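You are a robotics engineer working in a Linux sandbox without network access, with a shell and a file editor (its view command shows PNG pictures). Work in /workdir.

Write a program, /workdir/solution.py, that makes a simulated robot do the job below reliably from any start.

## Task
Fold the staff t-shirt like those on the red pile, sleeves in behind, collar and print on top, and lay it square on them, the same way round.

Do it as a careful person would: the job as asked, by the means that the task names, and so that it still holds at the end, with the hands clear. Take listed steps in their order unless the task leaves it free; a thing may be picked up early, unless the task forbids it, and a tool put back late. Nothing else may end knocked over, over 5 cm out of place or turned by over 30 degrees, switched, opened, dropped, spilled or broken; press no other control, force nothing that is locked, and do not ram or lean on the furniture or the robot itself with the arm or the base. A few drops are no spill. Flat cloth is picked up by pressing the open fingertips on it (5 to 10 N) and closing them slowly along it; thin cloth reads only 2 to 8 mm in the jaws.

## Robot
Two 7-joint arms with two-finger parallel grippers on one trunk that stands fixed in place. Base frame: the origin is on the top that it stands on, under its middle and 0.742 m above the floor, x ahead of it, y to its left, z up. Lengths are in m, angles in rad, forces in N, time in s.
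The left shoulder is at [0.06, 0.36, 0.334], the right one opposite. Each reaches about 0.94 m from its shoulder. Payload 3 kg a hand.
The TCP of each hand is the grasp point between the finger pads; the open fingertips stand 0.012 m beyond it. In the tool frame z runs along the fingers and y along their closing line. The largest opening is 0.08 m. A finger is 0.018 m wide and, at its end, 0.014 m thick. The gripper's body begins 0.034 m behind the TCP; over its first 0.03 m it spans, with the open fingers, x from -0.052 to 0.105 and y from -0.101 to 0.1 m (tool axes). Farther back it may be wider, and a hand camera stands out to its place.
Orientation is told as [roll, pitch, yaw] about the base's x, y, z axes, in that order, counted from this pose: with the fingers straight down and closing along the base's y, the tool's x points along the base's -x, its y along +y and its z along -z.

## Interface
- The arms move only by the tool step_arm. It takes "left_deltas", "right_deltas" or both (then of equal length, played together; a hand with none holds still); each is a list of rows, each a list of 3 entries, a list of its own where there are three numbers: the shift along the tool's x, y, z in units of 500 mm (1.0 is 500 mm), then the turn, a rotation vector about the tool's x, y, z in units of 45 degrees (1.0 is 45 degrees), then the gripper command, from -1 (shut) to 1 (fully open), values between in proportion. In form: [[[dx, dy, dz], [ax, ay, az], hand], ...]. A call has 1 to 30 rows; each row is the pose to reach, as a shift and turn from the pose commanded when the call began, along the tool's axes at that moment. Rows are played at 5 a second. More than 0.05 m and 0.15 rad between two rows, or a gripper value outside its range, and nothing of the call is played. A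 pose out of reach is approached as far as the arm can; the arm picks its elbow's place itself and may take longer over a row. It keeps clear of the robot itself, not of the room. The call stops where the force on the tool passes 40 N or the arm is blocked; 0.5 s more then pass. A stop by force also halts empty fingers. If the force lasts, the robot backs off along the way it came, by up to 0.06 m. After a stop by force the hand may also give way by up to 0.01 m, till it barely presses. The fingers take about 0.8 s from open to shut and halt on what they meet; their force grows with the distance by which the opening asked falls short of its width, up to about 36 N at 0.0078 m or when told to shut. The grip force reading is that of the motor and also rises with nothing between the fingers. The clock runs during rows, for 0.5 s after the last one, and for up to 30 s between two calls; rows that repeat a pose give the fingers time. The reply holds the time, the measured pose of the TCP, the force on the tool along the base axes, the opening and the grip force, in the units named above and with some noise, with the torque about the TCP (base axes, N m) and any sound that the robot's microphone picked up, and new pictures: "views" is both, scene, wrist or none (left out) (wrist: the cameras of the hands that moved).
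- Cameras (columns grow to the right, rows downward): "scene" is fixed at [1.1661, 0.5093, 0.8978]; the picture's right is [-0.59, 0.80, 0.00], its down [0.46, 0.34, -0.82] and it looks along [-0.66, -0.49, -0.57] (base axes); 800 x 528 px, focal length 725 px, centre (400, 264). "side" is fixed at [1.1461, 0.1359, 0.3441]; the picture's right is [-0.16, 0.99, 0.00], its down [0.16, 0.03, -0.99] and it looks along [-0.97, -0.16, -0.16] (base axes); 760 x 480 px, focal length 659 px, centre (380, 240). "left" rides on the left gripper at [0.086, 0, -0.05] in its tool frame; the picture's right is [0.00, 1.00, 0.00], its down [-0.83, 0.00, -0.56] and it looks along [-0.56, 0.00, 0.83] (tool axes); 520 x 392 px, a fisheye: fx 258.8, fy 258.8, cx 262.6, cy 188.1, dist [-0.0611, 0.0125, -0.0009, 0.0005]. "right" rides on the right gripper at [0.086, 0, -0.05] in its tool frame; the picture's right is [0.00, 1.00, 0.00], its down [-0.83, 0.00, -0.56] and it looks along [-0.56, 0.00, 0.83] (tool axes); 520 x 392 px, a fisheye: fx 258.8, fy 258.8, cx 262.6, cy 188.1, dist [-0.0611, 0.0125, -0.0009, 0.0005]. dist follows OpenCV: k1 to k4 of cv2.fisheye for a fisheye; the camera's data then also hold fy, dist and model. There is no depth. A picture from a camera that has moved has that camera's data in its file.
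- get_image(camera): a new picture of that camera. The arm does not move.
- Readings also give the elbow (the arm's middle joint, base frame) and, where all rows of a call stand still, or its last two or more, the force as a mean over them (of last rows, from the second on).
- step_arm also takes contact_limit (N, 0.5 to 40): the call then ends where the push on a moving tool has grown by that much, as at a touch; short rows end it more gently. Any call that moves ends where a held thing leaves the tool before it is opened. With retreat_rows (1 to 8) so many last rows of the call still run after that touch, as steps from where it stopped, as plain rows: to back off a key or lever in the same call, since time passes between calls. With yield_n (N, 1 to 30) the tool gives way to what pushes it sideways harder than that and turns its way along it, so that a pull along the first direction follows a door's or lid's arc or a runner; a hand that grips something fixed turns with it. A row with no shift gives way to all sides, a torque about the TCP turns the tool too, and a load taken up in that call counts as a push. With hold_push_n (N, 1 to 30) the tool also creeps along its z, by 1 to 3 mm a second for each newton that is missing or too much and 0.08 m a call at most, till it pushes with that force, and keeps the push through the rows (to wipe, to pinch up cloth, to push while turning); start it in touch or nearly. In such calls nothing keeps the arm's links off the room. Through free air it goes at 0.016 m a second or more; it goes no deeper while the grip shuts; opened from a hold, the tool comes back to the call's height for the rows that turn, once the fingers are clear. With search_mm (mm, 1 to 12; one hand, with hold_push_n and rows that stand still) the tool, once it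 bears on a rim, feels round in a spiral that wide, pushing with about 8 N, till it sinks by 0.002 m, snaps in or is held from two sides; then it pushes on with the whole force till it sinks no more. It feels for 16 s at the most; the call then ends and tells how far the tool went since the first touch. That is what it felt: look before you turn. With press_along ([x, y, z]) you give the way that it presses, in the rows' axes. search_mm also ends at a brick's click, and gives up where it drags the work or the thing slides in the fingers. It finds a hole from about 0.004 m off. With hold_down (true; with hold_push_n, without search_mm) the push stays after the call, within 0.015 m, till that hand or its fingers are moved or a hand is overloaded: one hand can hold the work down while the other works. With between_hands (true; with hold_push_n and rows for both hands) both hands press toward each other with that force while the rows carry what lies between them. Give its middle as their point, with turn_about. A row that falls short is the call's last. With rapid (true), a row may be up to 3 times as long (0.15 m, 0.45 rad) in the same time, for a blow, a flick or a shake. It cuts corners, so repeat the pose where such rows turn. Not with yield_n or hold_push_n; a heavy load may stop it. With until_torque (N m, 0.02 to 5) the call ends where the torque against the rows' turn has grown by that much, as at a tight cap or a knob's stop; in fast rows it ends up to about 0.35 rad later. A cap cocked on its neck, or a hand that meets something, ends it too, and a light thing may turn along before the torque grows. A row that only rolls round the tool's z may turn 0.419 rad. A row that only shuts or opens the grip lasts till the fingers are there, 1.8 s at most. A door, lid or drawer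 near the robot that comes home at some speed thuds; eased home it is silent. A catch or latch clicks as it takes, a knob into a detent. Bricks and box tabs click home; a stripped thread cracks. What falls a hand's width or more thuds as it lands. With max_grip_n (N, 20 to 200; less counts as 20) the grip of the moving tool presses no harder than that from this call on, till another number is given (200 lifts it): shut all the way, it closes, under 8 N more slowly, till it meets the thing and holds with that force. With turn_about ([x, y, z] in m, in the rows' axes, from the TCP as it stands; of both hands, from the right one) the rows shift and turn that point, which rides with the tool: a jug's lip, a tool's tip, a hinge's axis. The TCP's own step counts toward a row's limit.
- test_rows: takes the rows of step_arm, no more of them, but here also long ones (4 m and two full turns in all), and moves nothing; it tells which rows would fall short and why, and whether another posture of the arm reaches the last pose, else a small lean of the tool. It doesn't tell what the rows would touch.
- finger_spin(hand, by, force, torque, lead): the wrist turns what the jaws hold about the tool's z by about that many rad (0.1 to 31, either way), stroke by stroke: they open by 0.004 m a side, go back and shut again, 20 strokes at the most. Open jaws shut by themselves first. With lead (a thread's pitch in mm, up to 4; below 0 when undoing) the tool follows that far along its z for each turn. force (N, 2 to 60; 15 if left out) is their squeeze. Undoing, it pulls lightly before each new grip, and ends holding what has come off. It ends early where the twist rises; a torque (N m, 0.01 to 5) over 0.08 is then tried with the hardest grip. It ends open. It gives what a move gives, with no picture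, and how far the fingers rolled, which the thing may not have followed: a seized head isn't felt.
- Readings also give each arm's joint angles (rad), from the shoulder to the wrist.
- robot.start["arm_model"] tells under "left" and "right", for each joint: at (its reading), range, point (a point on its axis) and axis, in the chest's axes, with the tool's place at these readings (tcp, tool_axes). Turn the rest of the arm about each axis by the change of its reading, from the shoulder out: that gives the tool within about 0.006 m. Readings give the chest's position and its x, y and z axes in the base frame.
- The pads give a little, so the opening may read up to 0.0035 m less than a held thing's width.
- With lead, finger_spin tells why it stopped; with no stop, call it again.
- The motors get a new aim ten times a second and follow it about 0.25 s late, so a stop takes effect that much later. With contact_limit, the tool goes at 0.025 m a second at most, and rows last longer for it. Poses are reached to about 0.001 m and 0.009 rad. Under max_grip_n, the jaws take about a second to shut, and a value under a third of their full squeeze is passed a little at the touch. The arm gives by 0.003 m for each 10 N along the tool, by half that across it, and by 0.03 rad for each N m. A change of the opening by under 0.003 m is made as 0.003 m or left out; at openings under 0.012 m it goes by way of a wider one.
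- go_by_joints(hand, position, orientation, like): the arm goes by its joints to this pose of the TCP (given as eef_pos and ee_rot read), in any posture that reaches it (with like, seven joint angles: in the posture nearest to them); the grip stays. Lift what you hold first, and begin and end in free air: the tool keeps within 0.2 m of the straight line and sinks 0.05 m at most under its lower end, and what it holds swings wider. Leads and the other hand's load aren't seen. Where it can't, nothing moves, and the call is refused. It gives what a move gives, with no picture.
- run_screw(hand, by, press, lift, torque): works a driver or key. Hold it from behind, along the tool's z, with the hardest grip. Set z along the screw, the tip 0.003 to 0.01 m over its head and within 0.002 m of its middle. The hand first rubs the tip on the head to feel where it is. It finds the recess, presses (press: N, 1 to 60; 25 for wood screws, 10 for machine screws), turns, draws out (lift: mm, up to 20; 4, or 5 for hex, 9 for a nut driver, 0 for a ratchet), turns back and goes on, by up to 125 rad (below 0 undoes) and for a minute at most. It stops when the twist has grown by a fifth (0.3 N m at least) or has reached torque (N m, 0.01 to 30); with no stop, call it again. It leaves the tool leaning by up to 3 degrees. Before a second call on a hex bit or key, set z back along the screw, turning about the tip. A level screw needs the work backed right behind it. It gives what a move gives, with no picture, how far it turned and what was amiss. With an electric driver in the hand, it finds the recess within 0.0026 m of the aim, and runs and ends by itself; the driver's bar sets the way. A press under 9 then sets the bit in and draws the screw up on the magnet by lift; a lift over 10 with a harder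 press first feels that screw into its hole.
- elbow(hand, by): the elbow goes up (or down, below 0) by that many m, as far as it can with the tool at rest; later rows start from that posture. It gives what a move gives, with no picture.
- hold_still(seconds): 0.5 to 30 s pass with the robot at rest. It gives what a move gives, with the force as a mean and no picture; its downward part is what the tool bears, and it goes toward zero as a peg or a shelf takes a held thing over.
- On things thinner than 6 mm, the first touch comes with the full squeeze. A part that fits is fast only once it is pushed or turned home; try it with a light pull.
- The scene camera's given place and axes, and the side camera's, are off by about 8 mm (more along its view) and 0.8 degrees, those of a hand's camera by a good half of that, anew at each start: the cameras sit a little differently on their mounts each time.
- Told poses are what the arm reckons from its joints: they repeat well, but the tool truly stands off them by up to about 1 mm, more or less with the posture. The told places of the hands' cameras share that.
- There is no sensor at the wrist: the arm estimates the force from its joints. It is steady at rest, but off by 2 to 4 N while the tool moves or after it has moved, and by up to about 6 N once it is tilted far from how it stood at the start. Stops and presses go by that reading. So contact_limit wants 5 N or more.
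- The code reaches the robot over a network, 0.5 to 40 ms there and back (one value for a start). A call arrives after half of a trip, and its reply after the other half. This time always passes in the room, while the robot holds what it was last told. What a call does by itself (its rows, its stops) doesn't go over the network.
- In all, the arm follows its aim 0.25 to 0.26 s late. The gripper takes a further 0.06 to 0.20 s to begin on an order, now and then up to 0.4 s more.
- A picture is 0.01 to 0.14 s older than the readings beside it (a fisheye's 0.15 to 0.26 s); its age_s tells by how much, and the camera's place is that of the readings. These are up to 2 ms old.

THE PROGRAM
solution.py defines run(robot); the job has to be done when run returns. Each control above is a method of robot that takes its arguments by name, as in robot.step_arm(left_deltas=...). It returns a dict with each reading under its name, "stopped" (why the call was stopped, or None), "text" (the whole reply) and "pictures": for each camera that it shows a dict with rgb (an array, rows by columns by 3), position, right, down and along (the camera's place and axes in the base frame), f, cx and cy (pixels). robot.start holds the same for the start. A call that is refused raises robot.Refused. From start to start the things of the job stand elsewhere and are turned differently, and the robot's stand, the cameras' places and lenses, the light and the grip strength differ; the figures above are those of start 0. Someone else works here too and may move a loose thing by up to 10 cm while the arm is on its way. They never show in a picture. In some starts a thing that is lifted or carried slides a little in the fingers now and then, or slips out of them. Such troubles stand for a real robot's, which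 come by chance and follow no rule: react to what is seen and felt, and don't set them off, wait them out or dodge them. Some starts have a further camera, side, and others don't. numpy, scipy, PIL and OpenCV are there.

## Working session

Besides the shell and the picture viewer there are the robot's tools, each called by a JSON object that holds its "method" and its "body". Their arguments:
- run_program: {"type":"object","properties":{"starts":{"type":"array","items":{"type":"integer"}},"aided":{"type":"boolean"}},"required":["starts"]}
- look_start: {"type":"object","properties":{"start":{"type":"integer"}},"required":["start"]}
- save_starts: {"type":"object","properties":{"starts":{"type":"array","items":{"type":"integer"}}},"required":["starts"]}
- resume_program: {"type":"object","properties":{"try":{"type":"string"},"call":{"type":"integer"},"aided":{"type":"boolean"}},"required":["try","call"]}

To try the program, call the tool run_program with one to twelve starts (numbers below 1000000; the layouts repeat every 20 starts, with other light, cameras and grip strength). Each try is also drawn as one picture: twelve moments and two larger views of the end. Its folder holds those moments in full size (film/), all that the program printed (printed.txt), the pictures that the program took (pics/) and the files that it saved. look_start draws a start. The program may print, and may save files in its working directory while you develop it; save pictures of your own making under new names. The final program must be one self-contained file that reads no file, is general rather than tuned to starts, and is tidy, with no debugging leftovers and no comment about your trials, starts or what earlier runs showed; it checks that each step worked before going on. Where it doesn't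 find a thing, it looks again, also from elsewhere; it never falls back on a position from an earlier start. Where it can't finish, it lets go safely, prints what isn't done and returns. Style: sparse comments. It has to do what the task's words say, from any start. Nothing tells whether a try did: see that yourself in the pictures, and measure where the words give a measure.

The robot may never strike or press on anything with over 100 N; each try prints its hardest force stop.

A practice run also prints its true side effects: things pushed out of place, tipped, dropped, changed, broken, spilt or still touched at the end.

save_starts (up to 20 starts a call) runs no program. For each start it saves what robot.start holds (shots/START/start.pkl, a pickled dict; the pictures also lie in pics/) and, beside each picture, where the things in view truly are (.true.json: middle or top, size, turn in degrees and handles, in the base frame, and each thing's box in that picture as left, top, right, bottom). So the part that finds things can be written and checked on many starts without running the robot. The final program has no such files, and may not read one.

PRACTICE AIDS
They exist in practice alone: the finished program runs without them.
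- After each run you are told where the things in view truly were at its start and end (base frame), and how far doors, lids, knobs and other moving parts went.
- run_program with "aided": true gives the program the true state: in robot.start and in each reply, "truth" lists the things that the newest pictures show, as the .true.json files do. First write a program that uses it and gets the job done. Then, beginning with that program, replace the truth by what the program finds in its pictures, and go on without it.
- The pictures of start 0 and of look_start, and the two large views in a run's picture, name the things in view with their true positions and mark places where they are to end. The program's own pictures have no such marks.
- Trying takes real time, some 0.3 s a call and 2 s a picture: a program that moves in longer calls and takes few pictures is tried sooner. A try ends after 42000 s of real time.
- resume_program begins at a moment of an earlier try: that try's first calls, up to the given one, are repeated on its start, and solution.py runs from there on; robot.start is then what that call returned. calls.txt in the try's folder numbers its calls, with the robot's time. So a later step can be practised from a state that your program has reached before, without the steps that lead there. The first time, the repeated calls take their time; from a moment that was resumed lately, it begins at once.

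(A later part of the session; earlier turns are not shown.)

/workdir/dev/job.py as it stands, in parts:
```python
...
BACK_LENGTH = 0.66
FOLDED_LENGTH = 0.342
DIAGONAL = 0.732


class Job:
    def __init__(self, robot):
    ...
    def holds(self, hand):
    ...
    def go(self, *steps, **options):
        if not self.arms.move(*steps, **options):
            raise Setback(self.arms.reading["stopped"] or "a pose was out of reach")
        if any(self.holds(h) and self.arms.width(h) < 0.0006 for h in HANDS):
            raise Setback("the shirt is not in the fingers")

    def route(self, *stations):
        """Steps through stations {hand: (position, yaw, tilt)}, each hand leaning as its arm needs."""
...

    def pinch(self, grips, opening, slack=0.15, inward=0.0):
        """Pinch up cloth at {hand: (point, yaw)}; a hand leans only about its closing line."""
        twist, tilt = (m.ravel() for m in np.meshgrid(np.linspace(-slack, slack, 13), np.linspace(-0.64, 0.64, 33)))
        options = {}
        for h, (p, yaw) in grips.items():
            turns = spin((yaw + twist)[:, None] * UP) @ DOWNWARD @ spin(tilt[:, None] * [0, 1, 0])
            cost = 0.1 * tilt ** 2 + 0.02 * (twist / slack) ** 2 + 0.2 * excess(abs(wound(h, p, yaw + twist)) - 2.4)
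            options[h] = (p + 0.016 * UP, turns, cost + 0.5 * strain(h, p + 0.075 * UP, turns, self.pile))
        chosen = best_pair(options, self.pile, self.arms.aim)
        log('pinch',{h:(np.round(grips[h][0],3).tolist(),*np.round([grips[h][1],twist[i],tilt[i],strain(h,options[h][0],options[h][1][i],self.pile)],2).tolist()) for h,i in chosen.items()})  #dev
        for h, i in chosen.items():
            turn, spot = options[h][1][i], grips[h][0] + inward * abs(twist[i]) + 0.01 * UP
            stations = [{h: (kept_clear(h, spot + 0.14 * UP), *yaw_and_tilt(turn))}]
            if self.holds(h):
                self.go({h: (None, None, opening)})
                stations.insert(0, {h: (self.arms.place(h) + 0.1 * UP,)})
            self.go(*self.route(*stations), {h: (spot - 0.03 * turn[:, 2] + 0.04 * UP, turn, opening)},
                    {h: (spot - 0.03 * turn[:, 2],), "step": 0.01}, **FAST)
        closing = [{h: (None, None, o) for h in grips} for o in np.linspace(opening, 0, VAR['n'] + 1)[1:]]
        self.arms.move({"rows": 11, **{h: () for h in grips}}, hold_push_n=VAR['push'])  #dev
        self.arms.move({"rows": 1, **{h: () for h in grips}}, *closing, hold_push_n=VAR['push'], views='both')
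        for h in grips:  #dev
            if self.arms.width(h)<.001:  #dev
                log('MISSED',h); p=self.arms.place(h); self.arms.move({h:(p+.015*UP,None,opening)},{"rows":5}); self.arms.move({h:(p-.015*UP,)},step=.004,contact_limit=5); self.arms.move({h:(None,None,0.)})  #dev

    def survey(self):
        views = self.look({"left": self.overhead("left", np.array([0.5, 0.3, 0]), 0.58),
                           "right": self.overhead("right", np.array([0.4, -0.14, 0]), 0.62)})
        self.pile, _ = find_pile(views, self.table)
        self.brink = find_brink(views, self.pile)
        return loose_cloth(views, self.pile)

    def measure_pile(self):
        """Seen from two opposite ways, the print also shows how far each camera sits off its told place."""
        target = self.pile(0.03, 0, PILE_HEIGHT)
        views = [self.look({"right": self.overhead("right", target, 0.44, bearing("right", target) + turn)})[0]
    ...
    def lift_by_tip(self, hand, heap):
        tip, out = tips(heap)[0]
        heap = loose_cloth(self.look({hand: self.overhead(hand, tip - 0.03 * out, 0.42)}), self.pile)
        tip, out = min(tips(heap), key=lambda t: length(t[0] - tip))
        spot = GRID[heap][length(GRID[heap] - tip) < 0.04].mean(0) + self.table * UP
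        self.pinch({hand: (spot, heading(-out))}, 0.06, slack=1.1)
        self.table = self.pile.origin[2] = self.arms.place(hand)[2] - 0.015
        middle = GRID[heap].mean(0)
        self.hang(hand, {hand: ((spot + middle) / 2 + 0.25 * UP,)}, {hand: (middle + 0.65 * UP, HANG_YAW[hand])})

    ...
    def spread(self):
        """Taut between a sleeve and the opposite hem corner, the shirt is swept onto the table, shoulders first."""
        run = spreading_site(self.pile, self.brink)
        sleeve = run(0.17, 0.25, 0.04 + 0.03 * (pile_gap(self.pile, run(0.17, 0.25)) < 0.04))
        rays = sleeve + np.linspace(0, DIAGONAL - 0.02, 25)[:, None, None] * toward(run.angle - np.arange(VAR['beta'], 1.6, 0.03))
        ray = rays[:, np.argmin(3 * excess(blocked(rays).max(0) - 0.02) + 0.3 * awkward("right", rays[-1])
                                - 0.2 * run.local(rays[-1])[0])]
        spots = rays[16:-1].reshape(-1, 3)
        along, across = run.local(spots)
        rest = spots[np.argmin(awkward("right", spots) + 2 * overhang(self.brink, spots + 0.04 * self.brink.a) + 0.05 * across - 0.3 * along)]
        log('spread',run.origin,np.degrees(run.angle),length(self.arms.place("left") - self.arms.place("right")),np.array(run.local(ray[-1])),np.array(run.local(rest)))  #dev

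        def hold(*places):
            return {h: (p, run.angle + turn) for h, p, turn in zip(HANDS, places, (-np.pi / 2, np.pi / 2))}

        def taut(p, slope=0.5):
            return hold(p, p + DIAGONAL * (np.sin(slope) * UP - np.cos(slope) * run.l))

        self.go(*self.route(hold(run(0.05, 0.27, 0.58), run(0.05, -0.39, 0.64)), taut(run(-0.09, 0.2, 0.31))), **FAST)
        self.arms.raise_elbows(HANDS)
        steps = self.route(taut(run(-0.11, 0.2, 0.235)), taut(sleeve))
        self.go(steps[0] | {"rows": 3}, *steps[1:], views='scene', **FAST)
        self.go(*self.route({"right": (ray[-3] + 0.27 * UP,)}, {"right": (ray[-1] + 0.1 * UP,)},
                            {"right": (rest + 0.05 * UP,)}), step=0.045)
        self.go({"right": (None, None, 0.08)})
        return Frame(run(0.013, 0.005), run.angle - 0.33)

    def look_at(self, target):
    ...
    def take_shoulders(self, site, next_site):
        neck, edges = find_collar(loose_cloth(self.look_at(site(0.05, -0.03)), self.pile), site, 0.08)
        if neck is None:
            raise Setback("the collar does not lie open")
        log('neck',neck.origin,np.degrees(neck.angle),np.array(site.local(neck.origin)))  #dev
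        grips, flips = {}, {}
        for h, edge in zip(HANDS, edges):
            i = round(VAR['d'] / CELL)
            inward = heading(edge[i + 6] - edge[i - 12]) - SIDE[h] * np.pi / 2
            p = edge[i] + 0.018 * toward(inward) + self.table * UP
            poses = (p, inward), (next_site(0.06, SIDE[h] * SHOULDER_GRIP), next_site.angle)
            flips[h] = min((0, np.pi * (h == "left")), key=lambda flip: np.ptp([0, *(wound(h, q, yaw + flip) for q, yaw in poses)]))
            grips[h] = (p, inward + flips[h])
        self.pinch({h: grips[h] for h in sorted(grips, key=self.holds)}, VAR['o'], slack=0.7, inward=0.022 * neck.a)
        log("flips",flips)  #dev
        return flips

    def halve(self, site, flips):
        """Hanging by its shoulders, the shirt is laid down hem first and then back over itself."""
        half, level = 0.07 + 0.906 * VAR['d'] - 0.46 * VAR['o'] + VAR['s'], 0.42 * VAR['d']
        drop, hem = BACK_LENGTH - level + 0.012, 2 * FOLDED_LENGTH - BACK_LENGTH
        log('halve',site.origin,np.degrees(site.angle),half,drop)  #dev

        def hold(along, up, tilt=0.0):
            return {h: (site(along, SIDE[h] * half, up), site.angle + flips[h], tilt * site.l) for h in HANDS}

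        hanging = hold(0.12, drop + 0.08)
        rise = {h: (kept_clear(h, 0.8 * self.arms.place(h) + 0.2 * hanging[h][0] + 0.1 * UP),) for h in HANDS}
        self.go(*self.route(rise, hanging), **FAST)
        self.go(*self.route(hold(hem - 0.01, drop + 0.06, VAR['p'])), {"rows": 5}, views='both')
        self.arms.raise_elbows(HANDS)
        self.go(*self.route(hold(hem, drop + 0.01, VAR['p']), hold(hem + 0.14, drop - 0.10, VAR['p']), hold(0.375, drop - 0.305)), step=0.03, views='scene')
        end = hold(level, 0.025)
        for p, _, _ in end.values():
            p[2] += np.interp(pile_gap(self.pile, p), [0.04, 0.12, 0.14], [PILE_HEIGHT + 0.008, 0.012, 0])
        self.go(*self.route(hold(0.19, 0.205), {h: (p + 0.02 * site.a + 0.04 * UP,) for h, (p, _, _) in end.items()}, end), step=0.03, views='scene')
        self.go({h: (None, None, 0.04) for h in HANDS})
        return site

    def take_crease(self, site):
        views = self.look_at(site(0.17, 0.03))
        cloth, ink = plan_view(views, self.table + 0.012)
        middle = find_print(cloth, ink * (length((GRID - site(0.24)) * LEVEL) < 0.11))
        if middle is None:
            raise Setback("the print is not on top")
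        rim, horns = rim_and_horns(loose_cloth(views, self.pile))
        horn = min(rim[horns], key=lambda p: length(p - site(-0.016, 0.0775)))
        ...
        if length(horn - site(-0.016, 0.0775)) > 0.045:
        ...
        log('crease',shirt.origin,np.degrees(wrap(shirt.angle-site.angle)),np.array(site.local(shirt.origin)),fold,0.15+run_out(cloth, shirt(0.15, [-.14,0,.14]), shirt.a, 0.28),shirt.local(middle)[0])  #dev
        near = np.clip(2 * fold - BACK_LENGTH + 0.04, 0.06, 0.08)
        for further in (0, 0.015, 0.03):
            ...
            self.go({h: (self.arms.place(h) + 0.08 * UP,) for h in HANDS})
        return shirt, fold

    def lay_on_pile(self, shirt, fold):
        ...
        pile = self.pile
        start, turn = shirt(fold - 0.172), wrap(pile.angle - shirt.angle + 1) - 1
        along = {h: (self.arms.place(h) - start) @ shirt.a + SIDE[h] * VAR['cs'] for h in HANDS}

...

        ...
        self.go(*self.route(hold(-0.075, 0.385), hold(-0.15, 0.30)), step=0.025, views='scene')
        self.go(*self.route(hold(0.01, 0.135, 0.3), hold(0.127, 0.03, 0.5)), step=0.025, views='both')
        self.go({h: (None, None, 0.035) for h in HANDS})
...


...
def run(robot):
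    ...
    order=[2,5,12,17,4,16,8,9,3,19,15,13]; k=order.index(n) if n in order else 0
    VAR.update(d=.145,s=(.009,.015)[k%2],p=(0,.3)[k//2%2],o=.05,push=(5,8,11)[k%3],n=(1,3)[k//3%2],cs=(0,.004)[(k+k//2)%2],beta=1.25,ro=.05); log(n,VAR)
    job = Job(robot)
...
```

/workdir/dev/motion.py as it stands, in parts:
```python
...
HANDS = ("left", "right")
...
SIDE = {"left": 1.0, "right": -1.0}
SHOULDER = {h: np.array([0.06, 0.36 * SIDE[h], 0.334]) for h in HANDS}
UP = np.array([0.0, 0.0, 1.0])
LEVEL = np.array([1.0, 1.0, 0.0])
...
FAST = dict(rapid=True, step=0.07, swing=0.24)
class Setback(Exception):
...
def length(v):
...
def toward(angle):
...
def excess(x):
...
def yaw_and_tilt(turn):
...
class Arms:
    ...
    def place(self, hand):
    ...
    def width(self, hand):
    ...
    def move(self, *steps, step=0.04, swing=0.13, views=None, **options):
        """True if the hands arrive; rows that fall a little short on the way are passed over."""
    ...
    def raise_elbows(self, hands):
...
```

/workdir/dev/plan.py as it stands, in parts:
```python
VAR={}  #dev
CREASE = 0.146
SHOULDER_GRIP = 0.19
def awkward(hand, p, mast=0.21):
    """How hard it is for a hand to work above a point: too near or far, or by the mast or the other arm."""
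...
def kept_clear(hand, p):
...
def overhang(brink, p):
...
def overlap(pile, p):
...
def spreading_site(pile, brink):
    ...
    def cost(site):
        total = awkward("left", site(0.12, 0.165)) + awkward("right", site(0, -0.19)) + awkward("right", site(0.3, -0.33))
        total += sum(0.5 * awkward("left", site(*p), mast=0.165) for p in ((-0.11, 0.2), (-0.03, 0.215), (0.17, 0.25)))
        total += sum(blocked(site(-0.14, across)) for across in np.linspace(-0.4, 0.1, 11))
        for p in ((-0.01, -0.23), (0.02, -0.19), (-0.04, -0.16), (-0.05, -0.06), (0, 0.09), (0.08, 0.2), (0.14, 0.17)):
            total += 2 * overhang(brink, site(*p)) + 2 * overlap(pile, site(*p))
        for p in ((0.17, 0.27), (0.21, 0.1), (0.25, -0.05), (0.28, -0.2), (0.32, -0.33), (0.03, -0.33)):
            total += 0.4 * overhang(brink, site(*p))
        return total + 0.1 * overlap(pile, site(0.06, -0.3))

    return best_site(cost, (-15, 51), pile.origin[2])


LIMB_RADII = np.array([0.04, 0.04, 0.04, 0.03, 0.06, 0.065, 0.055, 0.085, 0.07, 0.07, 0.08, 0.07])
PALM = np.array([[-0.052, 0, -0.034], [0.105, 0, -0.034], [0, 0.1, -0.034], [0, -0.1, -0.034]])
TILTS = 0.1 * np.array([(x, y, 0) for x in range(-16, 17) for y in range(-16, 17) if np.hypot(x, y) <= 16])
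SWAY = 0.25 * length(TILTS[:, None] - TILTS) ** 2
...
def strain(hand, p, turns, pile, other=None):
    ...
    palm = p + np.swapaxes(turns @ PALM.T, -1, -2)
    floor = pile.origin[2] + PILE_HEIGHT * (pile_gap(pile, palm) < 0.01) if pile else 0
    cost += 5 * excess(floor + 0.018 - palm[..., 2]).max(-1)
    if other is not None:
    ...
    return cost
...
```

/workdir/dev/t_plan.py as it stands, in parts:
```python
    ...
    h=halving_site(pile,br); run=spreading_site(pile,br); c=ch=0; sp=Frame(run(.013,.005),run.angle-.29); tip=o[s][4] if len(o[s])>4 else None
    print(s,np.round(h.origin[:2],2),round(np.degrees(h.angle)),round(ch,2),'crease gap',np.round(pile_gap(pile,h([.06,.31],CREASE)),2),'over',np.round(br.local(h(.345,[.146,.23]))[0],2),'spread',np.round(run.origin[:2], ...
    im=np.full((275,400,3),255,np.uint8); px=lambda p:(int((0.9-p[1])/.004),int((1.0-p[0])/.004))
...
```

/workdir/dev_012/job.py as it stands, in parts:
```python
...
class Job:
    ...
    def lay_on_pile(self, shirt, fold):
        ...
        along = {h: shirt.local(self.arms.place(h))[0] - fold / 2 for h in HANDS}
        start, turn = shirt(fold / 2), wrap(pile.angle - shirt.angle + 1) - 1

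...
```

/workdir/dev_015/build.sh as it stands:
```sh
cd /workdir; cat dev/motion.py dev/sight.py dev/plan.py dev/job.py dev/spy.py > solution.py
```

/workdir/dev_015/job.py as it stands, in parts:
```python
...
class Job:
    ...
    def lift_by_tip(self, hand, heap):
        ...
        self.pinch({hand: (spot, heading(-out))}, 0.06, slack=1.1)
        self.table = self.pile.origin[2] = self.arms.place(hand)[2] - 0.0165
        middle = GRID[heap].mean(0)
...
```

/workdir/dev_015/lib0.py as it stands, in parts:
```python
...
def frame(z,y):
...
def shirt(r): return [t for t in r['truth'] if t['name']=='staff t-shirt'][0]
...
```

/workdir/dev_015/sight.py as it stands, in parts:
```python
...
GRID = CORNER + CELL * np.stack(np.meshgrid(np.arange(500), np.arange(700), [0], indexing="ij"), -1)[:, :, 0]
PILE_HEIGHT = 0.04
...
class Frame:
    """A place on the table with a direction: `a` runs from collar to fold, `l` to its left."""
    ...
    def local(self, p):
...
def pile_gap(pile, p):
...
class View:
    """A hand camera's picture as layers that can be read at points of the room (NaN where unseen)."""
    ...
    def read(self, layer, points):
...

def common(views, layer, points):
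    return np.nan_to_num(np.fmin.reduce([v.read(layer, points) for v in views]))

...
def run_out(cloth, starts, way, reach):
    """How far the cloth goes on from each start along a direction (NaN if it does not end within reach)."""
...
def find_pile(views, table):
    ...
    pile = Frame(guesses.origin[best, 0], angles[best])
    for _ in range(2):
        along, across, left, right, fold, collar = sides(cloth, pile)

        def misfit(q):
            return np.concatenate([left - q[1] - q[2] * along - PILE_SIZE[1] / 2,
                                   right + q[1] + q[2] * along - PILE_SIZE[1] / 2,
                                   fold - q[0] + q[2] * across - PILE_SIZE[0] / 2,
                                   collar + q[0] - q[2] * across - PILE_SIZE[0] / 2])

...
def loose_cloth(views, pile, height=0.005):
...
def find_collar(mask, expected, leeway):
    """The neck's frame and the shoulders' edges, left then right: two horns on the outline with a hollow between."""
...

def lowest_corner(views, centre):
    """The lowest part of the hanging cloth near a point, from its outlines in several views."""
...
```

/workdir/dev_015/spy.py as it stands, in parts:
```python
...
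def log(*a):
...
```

```bash
cd /workdir && cp -r dev dev_016
python3 - <<'E'
import re
p='/workdir/dev/plan.py'; s=open(p).read()
s=s.replace('''        total = awkward("left", site(0.12, 0.165)) + awkward("right", site(0, -0.19)) + awkward("right", site(0.3, -0.33))
''','''        total = awkward("left", site(0.11, 0.17)) + awkward("right", site(-0.015, -0.2)) + awkward("right", site(0.3, -0.33))
        total += 2 * excess(0.095 - pile_gap(pile, site(-0.025, -0.2))) + 0.5 * overhang(brink, site(0.44, -0.42))
''')
s=s.replace('''        for p in ((-0.01, -0.23), (0.02, -0.19), (-0.04, -0.16), (-0.05, -0.06), (0, 0.09), (0.08, 0.2), (0.14, 0.17)):
            total += 2 * overhang(brink, site(*p)) + 2 * overlap(pile, site(*p))
        for p in ((0.17, 0.27), (0.21, 0.1), (0.25, -0.05), (0.28, -0.2), (0.32, -0.33), (0.03, -0.33)):
''','''        for p in ((-0.03, -0.23), (-0.05, -0.06), (0, 0.09), (0.135, 0.195)):
            total += 3 * overhang(brink, site(*p)) + 2 * overlap(pile, site(*p))
        for p in ((0.17, 0.27), (0.21, 0.1), (0.25, -0.05), (0.28, -0.2)):
''')
s=s.replace('''PALM = np.array([[-0.052, 0, -0.034], [0.105, 0, -0.034], [0, 0.1, -0.034], [0, -0.1, -0.034]])
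''','''PALM = np.array([(x, s * y, z) for s in (1, -1) for x, y, z in (
    (-0.052, 0.02, -0.042), (0.105, 0.02, -0.034), (0.025, 0.1, -0.034), (-0.025, 0.1, -0.034), (-0.025, 0.06, -0.034))])
''')
s=s.replace('''    floor = pile.origin[2] + PILE_HEIGHT * (pile_gap(pile, palm) < 0.01) if pile else 0
''','''    floor = pile.origin[2] + np.interp(pile_gap(pile, palm), [0.02, 0.04], [PILE_HEIGHT, 0]) if pile else 0
''')
open(p,'w').write(s)
p='/workdir/dev/t_plan.py'; s=open(p).read()
s=s.replace("'edge',np.round(","'gap',round(float(pile_gap(pile,run(-.025,-.2))),3),'reach',round(length((run(-.025,-.2)-SHOULDER['right'])*LEVEL),2),round(length((run(0,-.2)-SHOULDER['left'])*LEVEL),2),'lfinger',round(float(br.local(run(.135,.195))[0]),3),'edge',np.round(")
open(p,'w').write(s)
E
python3 dev/t_plan.py | sed 's/ 0 crease.*spread/ spread/'
```

```text
0 [ 0.22 -0.04] 15 spread [0.3  0.32] -10 gap 0.171 reach 0.52 0.31 lfinger -0.039 edge [ 0.02 -0.28 -0.15 -0.06]
1 [0.21 0.06] 0 spread [0.3  0.29] -15 gap 0.134 reach 0.49 0.32 lfinger -0.084 edge [-0.03 -0.25 -0.12 -0.02]
2 [ 0.29 -0.25] 45 spread [ 0.26 -0.04] 15 gap 0.098 reach 0.26 0.64 lfinger -0.025 edge [ 0.03 -0.37 -0.24 -0.16]
3 [ 0.22 -0.1 ] 25 spread [0.3  0.29] -15 gap 0.233 reach 0.49 0.32 lfinger -0.046 edge [ 0.01 -0.29 -0.15 -0.07]
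4 [ 0.27 -0.27] 40 spread [ 0.25 -0.05] 10 gap 0.095 reach 0.23 0.65 lfinger -0.014 edge [ 0.05 -0.38 -0.25 -0.18]
5 [ 0.26 -0.22] 30 spread [ 0.28 -0.03] 20 gap 0.122 reach 0.3 0.65 lfinger -0.061 edge [-0.01 -0.29 -0.16 -0.07]
6 [ 0.22 -0.05] 15 spread [0.3  0.29] -15 gap 0.164 reach 0.49 0.32 lfinger -0.02 edge [ 0.04 -0.3  -0.17 -0.09]
7 [ 0.24 -0.19] 25 spread [ 0.3  -0.02] 25 gap 0.11 reach 0.34 0.65 lfinger -0.057 edge [-0.   -0.27 -0.14 -0.05]
8 [ 0.21 -0.08] 25 spread [0.3  0.29] -15 gap 0.27 reach 0.49 0.32 lfinger -0.066 edge [-0.01 -0.29 -0.15 -0.07]
9 [0.23 0.16] -5 spread [0.3  0.29] -15 gap 0.155 reach 0.49 0.32 lfinger -0.134 edge [-0.09 -0.22 -0.09  0.  ]
10 [ 0.31 -0.23] 50 spread [ 0.26 -0.04] 15 gap 0.092 reach 0.26 0.64 lfinger -0.03 edge [ 0.03 -0.38 -0.25 -0.17]
11 [ 0.27 -0.03] 15 spread [0.3  0.31] -10 gap 0.172 reach 0.51 0.32 lfinger -0.046 edge [ 0.01 -0.29 -0.16 -0.07]
12 [ 0.31 -0.25] 50 spread [ 0.27 -0.04] 15 gap 0.095 reach 0.27 0.65 lfinger -0.053 edge [ 0.01 -0.46 -0.33 -0.26]
13 [0.22 0.03] 5 spread [0.3  0.31] -10 gap 0.101 reach 0.51 0.32 lfinger -0.062 edge [-0.01 -0.24 -0.11 -0.02]
14 [ 0.24 -0.2 ] 25 spread [ 0.25 -0.04] 10 gap 0.094 reach 0.23 0.64 lfinger -0.077 edge [-0.02 -0.41 -0.28 -0.2 ]
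15 [ 0.23 -0.01] 15 spread [0.3  0.31] -10 gap 0.129 reach 0.51 0.32 lfinger -0.022 edge [ 0.03 -0.26 -0.12 -0.03]
16 [ 0.35 -0.21] 65 spread [ 0.26 -0.06] 10 gap 0.096 reach 0.23 0.66 lfinger -0.071 edge [-0.01 -0.54 -0.42 -0.36]
17 [ 0.31 -0.24] 50 spread [ 0.25 -0.03] 15 gap 0.091 reach 0.25 0.63 lfinger -0.023 edge [ 0.04 -0.37 -0.24 -0.16]
18 [ 0.22 -0.1 ] 25 spread [0.34 0.03] -5 gap 0.097 reach 0.31 0.59 lfinger -0.021 edge [ 0.04 -0.39 -0.26 -0.19]
19 [0.28 0.18] -10 spread [0.33 0.32] -15 gap 0.154 reach 0.53 0.32 lfinger -0.172 edge [-0.13 -0.29 -0.16 -0.07]
```

```bash
cd /workdir && cat dev/fake.py dev/patch.py dev/ortho.py
```

```text
# kinematic dry run with a rough IK: catches exceptions, over-long rows, joint limits
import sys,pickle,json,os,glob,numpy as np,cv2
sys.path.insert(0,'/workdir/dev'); import vis
from scipy.spatial.transform import Rotation as Rot
from scipy.optimize import least_squares
R0=np.diag([-1.,1,-1])
def rod(a,t):
    K=np.array([[0,-a[2],a[1]],[a[2],0,-a[0]],[-a[1],a[0],0]]); return np.eye(3)+np.sin(t)*K+(1-np.cos(t))*K@K
def fk(m,q):
    R=np.eye(3);t=np.zeros(3);A=[];P=[]
    for a,p,d in zip(m['axis'],m['point'],q-np.array(m['at'])):
        a=np.array(a)/np.linalg.norm(a);p=np.array(p)+[0,0,.334];A.append(R@a);P.append(R@p+t)
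        r=rod(a,d); t=t+R@(p-r@p); R=R@r
    p=R@(np.array(m['tcp'])+[0,0,.334])+t;A=np.array(A);P=np.array(P)
    return p,R@np.array(m['tool_axes']).T,np.vstack([np.cross(A,p-P).T,A.T]),P
def ik(m,q,p,R):
    lo,hi=np.array(m['range']).T;lo[3]=.55;mid=(lo+hi)/2
    for i in range(25):
        a,b,J,_=fk(m,q);e=np.r_[p-a,Rot.from_matrix(R@b.T).as_rotvec()]
        u=(q-mid)/(hi-mid); W=np.diag(np.maximum(1-u**4,.01)); Ji=W@J.T@np.linalg.inv(J@W@J.T+2e-4*np.eye(6))
        dq=Ji@e+(np.eye(7)-Ji@J)@(-.05*u**5-.02*u*[0,0,1,0,0,0,0])*(i<8); q=np.clip(q+dq/max(1,abs(dq).max()/.2),lo,hi)
        if i>8 and np.linalg.norm(e)<1e-3: break
    return q,np.linalg.norm(e[:3]),np.linalg.norm(e[3:])
class Fake:
    class Refused(Exception): pass
    def __init__(s,n):
        s.start=pickle.load(open(f'/workdir/shots/{n}/start.pkl','rb')); s.start['truth']=json.load(open(f'/workdir/shots/{n}/pics/000_scene.true.json'))['things']
        s.st=dict(s.start); s.st.pop('truth'); s.st['pictures']={}; s.n=0; s.q={h:np.array(s.start[h+'_joint angles']) for h in('left','right')}; s.z=s.start['truth'][1]['foot_top_z'][0]-.02
        s.src=[vis.load(glob.glob(f'/workdir/runs/00[89]_start{n}')[0]+'/c001_'+h) for h in('left','right')]
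    def pose(s,h): return np.array(s.st[h+'_eef_pos']),Rot.from_euler('xyz',s.st[h+'_ee_rot']).as_matrix()@R0
    def pic(s,h):
        c=dict(s.start['pictures'][h]);p,R=s.pose(h);c['position']=p+R@solution.CAMERA_AT;c['right'],c['down'],c['along']=(R@solution.CAMERA_AXES).T
        v,u=np.indices((392,520));x,y=(u-c['cx'])/c['f'],(v-c['cy'])/c['fy'];td=np.hypot(x,y)+1e-9;t=td.copy()
        for i in range(6): t=td/np.polyval([*c['dist'][::-1],1],t*t)
        d=np.stack([np.sin(t)*x/td,np.sin(t)*y/td,np.cos(t)],-1)@np.array([c['right'],c['down'],c['along']])
        P=c['position']+d*((c['position'][2]-.01)/np.maximum(-d[...,2],1e-3))[...,None];src=s.src[1];uv=vis.project(src,P).astype('f')
        c['rgb']=cv2.remap(src['rgb'],uv[...,0],uv[...,1],1);return c
    def step_arm(s,rapid=False,**k):
        s.n+=1; s.st['pictures']={}; s.st['stopped']=None
        for h in('left','right'):
            rows=k.get(h+'_deltas')
            if not rows: continue
            assert len(rows)<=30; json.dumps(rows)
            p,R=s.pose(h)
            d=np.array([[0,0,0]]+[r[0] for r in rows])*.5; w=Rot.from_rotvec(np.array([[0,0,0]]+[r[1] for r in rows])*np.pi/4)
            m=3 if rapid else 1
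            assert np.linalg.norm(np.diff(d,axis=0),axis=1).max()<=.05*m and (w[:-1].inv()*w[1:]).magnitude().max()<=.15*m
            assert all(abs(r[2])<=1 for r in rows); bad=[]
            for i in range(1,len(d)):
                s.q[h],e,f=ik(s.start['arm_model'][h],s.q[h],p+R@d[i],R@w[i].as_matrix())
                if e>.005 or f>.03: bad.append((i,round(e,3),round(f,2),np.round(p+R@d[i],2).tolist(),np.round(s.q[h],1).tolist()))
            if bad: print('  IK',s.n,[f.name for f in __import__('traceback').extract_stack()][3:-4],h,len(bad),*map(str,max(bad,key=lambda b:b[1]+.1*b[2])))
            e=p+R@d[-1]
            if k.get('contact_limit') or k.get('hold_push_n'): e[2]=s.z+.016; s.st['stopped']='touch' if k.get('contact_limit') else None
            s.st[h+'_eef_pos']=list(e); s.st[h+'_ee_rot']=list(Rot.from_matrix(R@w[-1].as_matrix()@R0).as_euler('xyz')); n=len(rows)
            s.st[h+'_gripper_width']=max(.005,(rows[-1][2]+1)*.04); s.st[h+'_joint angles']=np.round(s.q[h],2).tolist()
            if k.get('views') in('both','wrist'): s.st['pictures'][h]=s.pic(h)
        s.st['time_s']+=n*.2+.5
        return dict(s.st)
    def get_image(s,camera): s.n+=1; return dict(s.st,pictures={camera:s.pic(camera) if camera in s.q else s.start['pictures'][camera]})
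    def hold_still(s,seconds): s.n+=1; return dict(s.st)
os.makedirs('/tmp/fk',exist_ok=True); os.chdir('/tmp/fk'); sys.path.insert(0,'/workdir')
import solution,time
if os.path.exists('/workdir/dev/patch.py'): exec(open('/workdir/dev/patch.py').read())
for n in sys.argv[1:]:
    t=time.time(); f=Fake(n); solution.run(f); print(n,round(f.st['time_s']),f.n,round(time.time()-t,1))
S=solution
S.lowest_corner=lambda v,a:np.array([.39,.02,.27])
S.find_collar=lambda m,e,l:(e,[e(-.016+np.arange(70)*.0025*.45,s*(.08+np.arange(70)*.0025*.89))*S.LEVEL for s in(1,-1)])
_o=S.Job.take_crease
def take_crease(s,site):
    ro=S.run_out; S.run_out=lambda *a:np.array([.2]); fp=S.find_print; S.rim_and_horns=lambda m:(np.array([site(-.016,.08)]),[0]); S.find_print=lambda *a:site(.24)
    try: return _o(s,site)
    finally: S.run_out=ro; S.find_print=fp
S.Job.take_crease=take_crease
Fake.elbow=lambda s,**k:dict(s.st)
Fake.go_by_joints=lambda s,**k:dict(s.st)
import sys; sys.path.insert(0,'/workdir/dev')
from vis import *
def ortho(path,c0,ang,z,half=(0.25,0.25),res=0.001,box=None):
    c=load(path); a=np.array([np.cos(ang),np.sin(ang),0]); l=np.array([-a[1],a[0],0]); o=np.array([c0[0],c0[1],z])
    im=plane(c,o-half[0]*a-half[1]*l,l,a,2*half[1],2*half[0],res).copy()
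    px=lambda u,v:(int(round((v+half[1])/res)),int(round((u+half[0])/res)))
    for b,col in zip(box or [],[(0,255,0),(0,255,255)]): cv2.rectangle(im,px(-b[0]/2,-b[1]/2),px(b[0]/2,b[1]/2),col,1)
    return im
```

```bash
cd /workdir && grep -n "def pinch" -A24 dev_015/job.py | tail -12; python3 - <<'E'
p='/workdir/dev/job.py'; s=open(p).read()
a=s.index("        for h, i in chosen.items():\n            turn, spot"); b=s.index("    def survey")
s=s[:a]+'''        for h, i in chosen.items():
            turn, spot = options[h][1][i], grips[h][0] + inward * abs(twist[i])
            stations = [{h: (kept_clear(h, spot + 0.15 * UP), *yaw_and_tilt(turn))}]
            self.go(*self.route(*stations), {h: (spot + 0.08 * UP, turn, opening)}, {h: (spot + 0.042 * UP,), "step": 0.013}, **FAST)
            self.touch(h, firm)
        self.shut(grips)
        for h in grips:
            if self.arms.width(h) < EMPTY:
                log('MISSED',h)  #dev
                self.arms.move({h: (self.arms.place(h) + 0.02 * UP,)}, {"rows": 5, h: (None, None, opening)})
                self.touch(h, True)
                self.shut([h])

    def touch(self, hand, firm):
        idle = -self.arms.aim[hand][1][:, 2] @ self.arms.reading[hand + "_force"]
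        self.arms.move({hand: (self.arms.place(hand) * LEVEL + (self.table - 0.005) * UP,)}, step=0.004, contact_limit=5)
        if firm:
            self.arms.move({"rows": 6, hand: ()}, hold_push_n=float(np.clip(7.5 + idle, 6, 10)))

    def shut(self, hands):
        for _ in range(3):
            if self.arms.move({h: (None, None, 0.0) for h in hands}, views='both'):
                return

'''+s[b:]
s=s.replace("def pinch(self, grips, opening, slack=0.15, inward=0.0):","def pinch(self, grips, opening, slack=0.15, inward=0.0, firm=False):")
s=s.replace("self.arms.width(h) < 0.0006","self.arms.width(h) < EMPTY").replace("DIAGONAL = 0.732\n","DIAGONAL = 0.732\nSEAM = 0.23\nEMPTY = 0.0006\n")
s=s.replace("FOLDED_LENGTH = 0.342\n","HEM = 0.04\n")
s=s.replace("self.arms.place(hand)[2] - 0.015","self.arms.place(hand)[2] - 0.016")
a=s.index("        rays = sleeve"); b=s.index("        log('spread'")
s=s[:a]+'''        rays = sleeve + np.linspace(0.47, DIAGONAL - 0.02, 9)[:, None, None] * toward(run.angle - np.arange(1.25, 1.6, 0.03))
        along, across = run.local(rays[:-1])
        cost = awkward("right", rays[:-1]) + 2 * excess(self.brink.local(rays[-1])[0] + 0.13) + 0.05 * across - 0.3 * along
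        i, j = np.unravel_index(cost.argmin(), cost.shape)
        ray, rest = rays[:, j], rays[i, j]
'''+s[b:]
a=s.index("        neck, edges = find_collar"); b=s.index("        grips, flips = {}")
s=s[:a]+'''        for _ in range(2):
            neck, edges = find_collar(loose_cloth(self.look_at(site(0.05, -0.01)), self.pile), site, 0.08)
            if neck is None:
                raise Setback("the collar does not lie open")
            log('neck',neck.origin,np.degrees(neck.angle),np.array(site.local(neck.origin)),*[e[58] for e in edges])  #dev
            if self.holds("left"):
                self.go({"left": (self.arms.place("left") - 0.01 * site.l, None, 0.08)})
'''+s[b:]
s=s.replace("self.pinch({h: grips[h] for h in sorted(grips, key=self.holds)}, VAR['o'],","self.pinch(grips, VAR['o'],")
a=s.index("        drop, hem = BACK"); b=s.index("    def take_crease")
s=s[:a]+'''        drop = BACK_LENGTH - level + 0.012
        log('halve',site.origin,np.degrees(site.angle),half,drop)  #dev

        def hold(frame, along, up, tilt=0.35):
            return {h: (frame(along, SIDE[h] * half, up), frame.angle + flips[h], tilt * frame.l) for h in HANDS}

        aim = Frame(site(HEM - 0.01, 0.015), site.angle)
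        hanging = hold(aim, 0.08, drop + 0.08, 0)
        rise = {h: (kept_clear(h, 0.8 * self.arms.place(h) + 0.2 * hanging[h][0] + 0.1 * UP),) for h in HANDS}
        self.go(*self.route(rise, hanging), **FAST)
        way = VAR['way']
        self.go(*self.route(hold(aim, way[0][0], drop + 0.06)), {"rows": 5}, views='scene')
        self.arms.raise_elbows(HANDS)
        self.go(*self.route(*(hold(aim, along, drop + up) for along, up in way)), {"rows": 2}, step=0.03, views='both')
        views = [View(self.arms.reading["pictures"][h], self.trim[h]) for h in HANDS]
        corner = find_hem(common(views, "cloth", GRID + (self.table + 0.004) * UP, unseen=1), site)
        site = Frame(site(*np.clip(np.nan_to_num(corner - (HEM, SEAM)), (-0.04, -0.04), (0.02, 0.04))), site.angle)
        log('hem',corner,site.origin)  #dev
        end = hold(site, level, 0.025, VAR['p'])
        for h, (p, _, _) in end.items():
            p[2] += np.interp(pile_gap(self.pile, p), [0.04, 0.12, 0.14], [PILE_HEIGHT + 0.008, 0.012, 0])
        above = {h: (p + 0.015 * site.a + 0.05 * UP, *turn) for h, (p, *turn) in end.items()}
        self.go(*self.route(hold(site, 0.385, drop - 0.30, 0)), step=0.03, views='scene')
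        self.go(*self.route(hold(site, 0.19, 0.21, VAR['p']), above, end), step=0.03, views='scene')
        self.go({h: (self.arms.place(h) - 0.005 * SIDE[h] * site.l,) for h in HANDS}, {h: (None, None, 0.04) for h in HANDS})
        return site

'''+s[b:]
a=s.index("        near = np.clip"); b=s.index("        return shirt, fold")
s=s[:a]+'''        near = np.clip(shirt.local(site(HEM + 0.028, CREASE))[0], 0.055, 0.08)
        self.pinch({"right": (shirt(near, CREASE), shirt.angle), "left": (shirt(fold - 0.03, CREASE), shirt.angle + np.pi)}, 0.05, firm=True)
'''+s[b:]
s=s.replace("start, turn = shirt(fold - 0.172),","start, turn = shirt(fold / 2),").replace("SIDE[h] * VAR['cs']","SIDE[h] * 0.002").replace("hold(0.127, 0.03, 0.5)","hold(0.122, 0.03, 0.5)")
s=s.replace("""    VAR.update(d=.145,s=(.009,.015)[k%2],p=(0,.3)[k//2%2],o=.05,push=(5,8,11)[k%3],n=(1,3)[k//3%2],cs=(0,.004)[(k+k//2)%2],beta=1.25,ro=.05)""",
"""    VAR.update(d=.145,s=(.014,.021)[k%2],p=(0,.4)[k//2%2],o=.05,way=(((-.03,.015),(.12,-.05),(.24,-.17)),((-.06,.01),(.16,-.07),(.26,-.17)))[(k+k//2+k//4)%2])""")
open(p,'w').write(s)
p='/workdir/dev/sight.py'; s=open(p).read()
s=s.replace('''def common(views, layer, points):
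    return np.nan_to_num(np.fmin.reduce([v.read(layer, points) for v in views]))''','''def common(views, layer, points, unseen=0):
    return np.nan_to_num(np.fmin.reduce([v.read(layer, points) for v in views]), nan=unseen)''')
s=s.replace('''def lowest_corner(''','''def find_hem(cloth, site):
    """Where the hem and the left seam of the shirt's lying end are on a site (NaN if unseen)."""
    span = np.linspace(-0.02, 0.02, 5)
    hem = 0.14 - np.median(run_out(cloth, site(0.14, 0.14 + span), -site.a, 0.22))
    seam = 0.12 + np.median(run_out(cloth, site(np.nan_to_num(hem) + 0.05 + span, 0.12), site.l, 0.2))
    return np.array([hem, seam])


def lowest_corner(''')
open(p,'w').write(s)
p='/workdir/dev/plan.py'; s=open(p).read()
s=s.replace("CREASE = 0.146","CREASE = 0.143").replace("(-15, 51)","(-15, 21)")
open(p,'w').write(s)
E
echo 'S.find_hem=lambda c,s:np.array([.02,.22])' >> dev/patch.py
sh dev/build.sh; python3 dev/fake.py 2 17 4 18 0 8 9 13 2>&1 | cut -c1-220; tail -5 /tmp/fk/log.txt | cut -c1-200
```

```text
87-        for h, spot in spots.items():
88-            stations = [{h: (kept_clear(h, spot + 0.15 * UP), *yaw_and_tilt(turns[h]))}]
89-            if self.holds(h):
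90-                self.go({h: (None, None, opening)})
91-                stations.insert(0, {h: (self.arms.place(h) + 0.1 * UP,)})
92-            self.go(*self.route(*stations), {h: (spot + 0.075 * UP, turns[h], opening)},
93-                    {h: (spot + 0.028 * UP,), "step": 0.012}, **FAST)
94-            self.arms.move({h: (spot - 0.012 * UP,)}, step=0.004, contact_limit=5)
95-        self.go({h: (None, None, 0.0) for h in grips}, views='both')  #dev
96-        #final self.go({h: (None, None, 0.0) for h in grips})
97-
98-    def survey(self):
2 123 49 10.5
17 125 49 11.7
4 127 50 11.4
18 123 49 11.4
0 126 49 11.5
8 130 50 11.1
9 128 49 11.1
13 129 49 11.1
   state ([-0.88, -0.33, 0.04, 2.35, 0.02, 1.12, -1.15], [0.0, 0.0, 0.0]) ([0.86, 0.0, -0.16, 1.83, 0.0, 1.79, -0.0], [0.0, 0.0, 0.0]) real 0.2
# 51 look/raise_elbows t 129.0 l[0.36, 0.69, 0.36] w0.08 ['left', 'right']  
   state ([-0.88, -0.33, 0.04, 2.35, 0.02, 1.12, -1.15], [0.0, 0.0, 0.0]) ([0.86, 0.0, -0.16, 1.83, 0.0, 1.79, -0.0], [0.0, 0.0, 0.0]) real 0.0
# 52 lay_on_pile t 129.0 ['side']  
   state ([-0.88, -0.33, 0.04, 2.35, 0.02, 1.12, -1.15], [0.0, 0.0, 0.0]) ([0.86, 0.0, -0.16, 1.83, 0.0, 1.79, -0.0], [0.0, 0.0, 0.0]) real 0.0
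```

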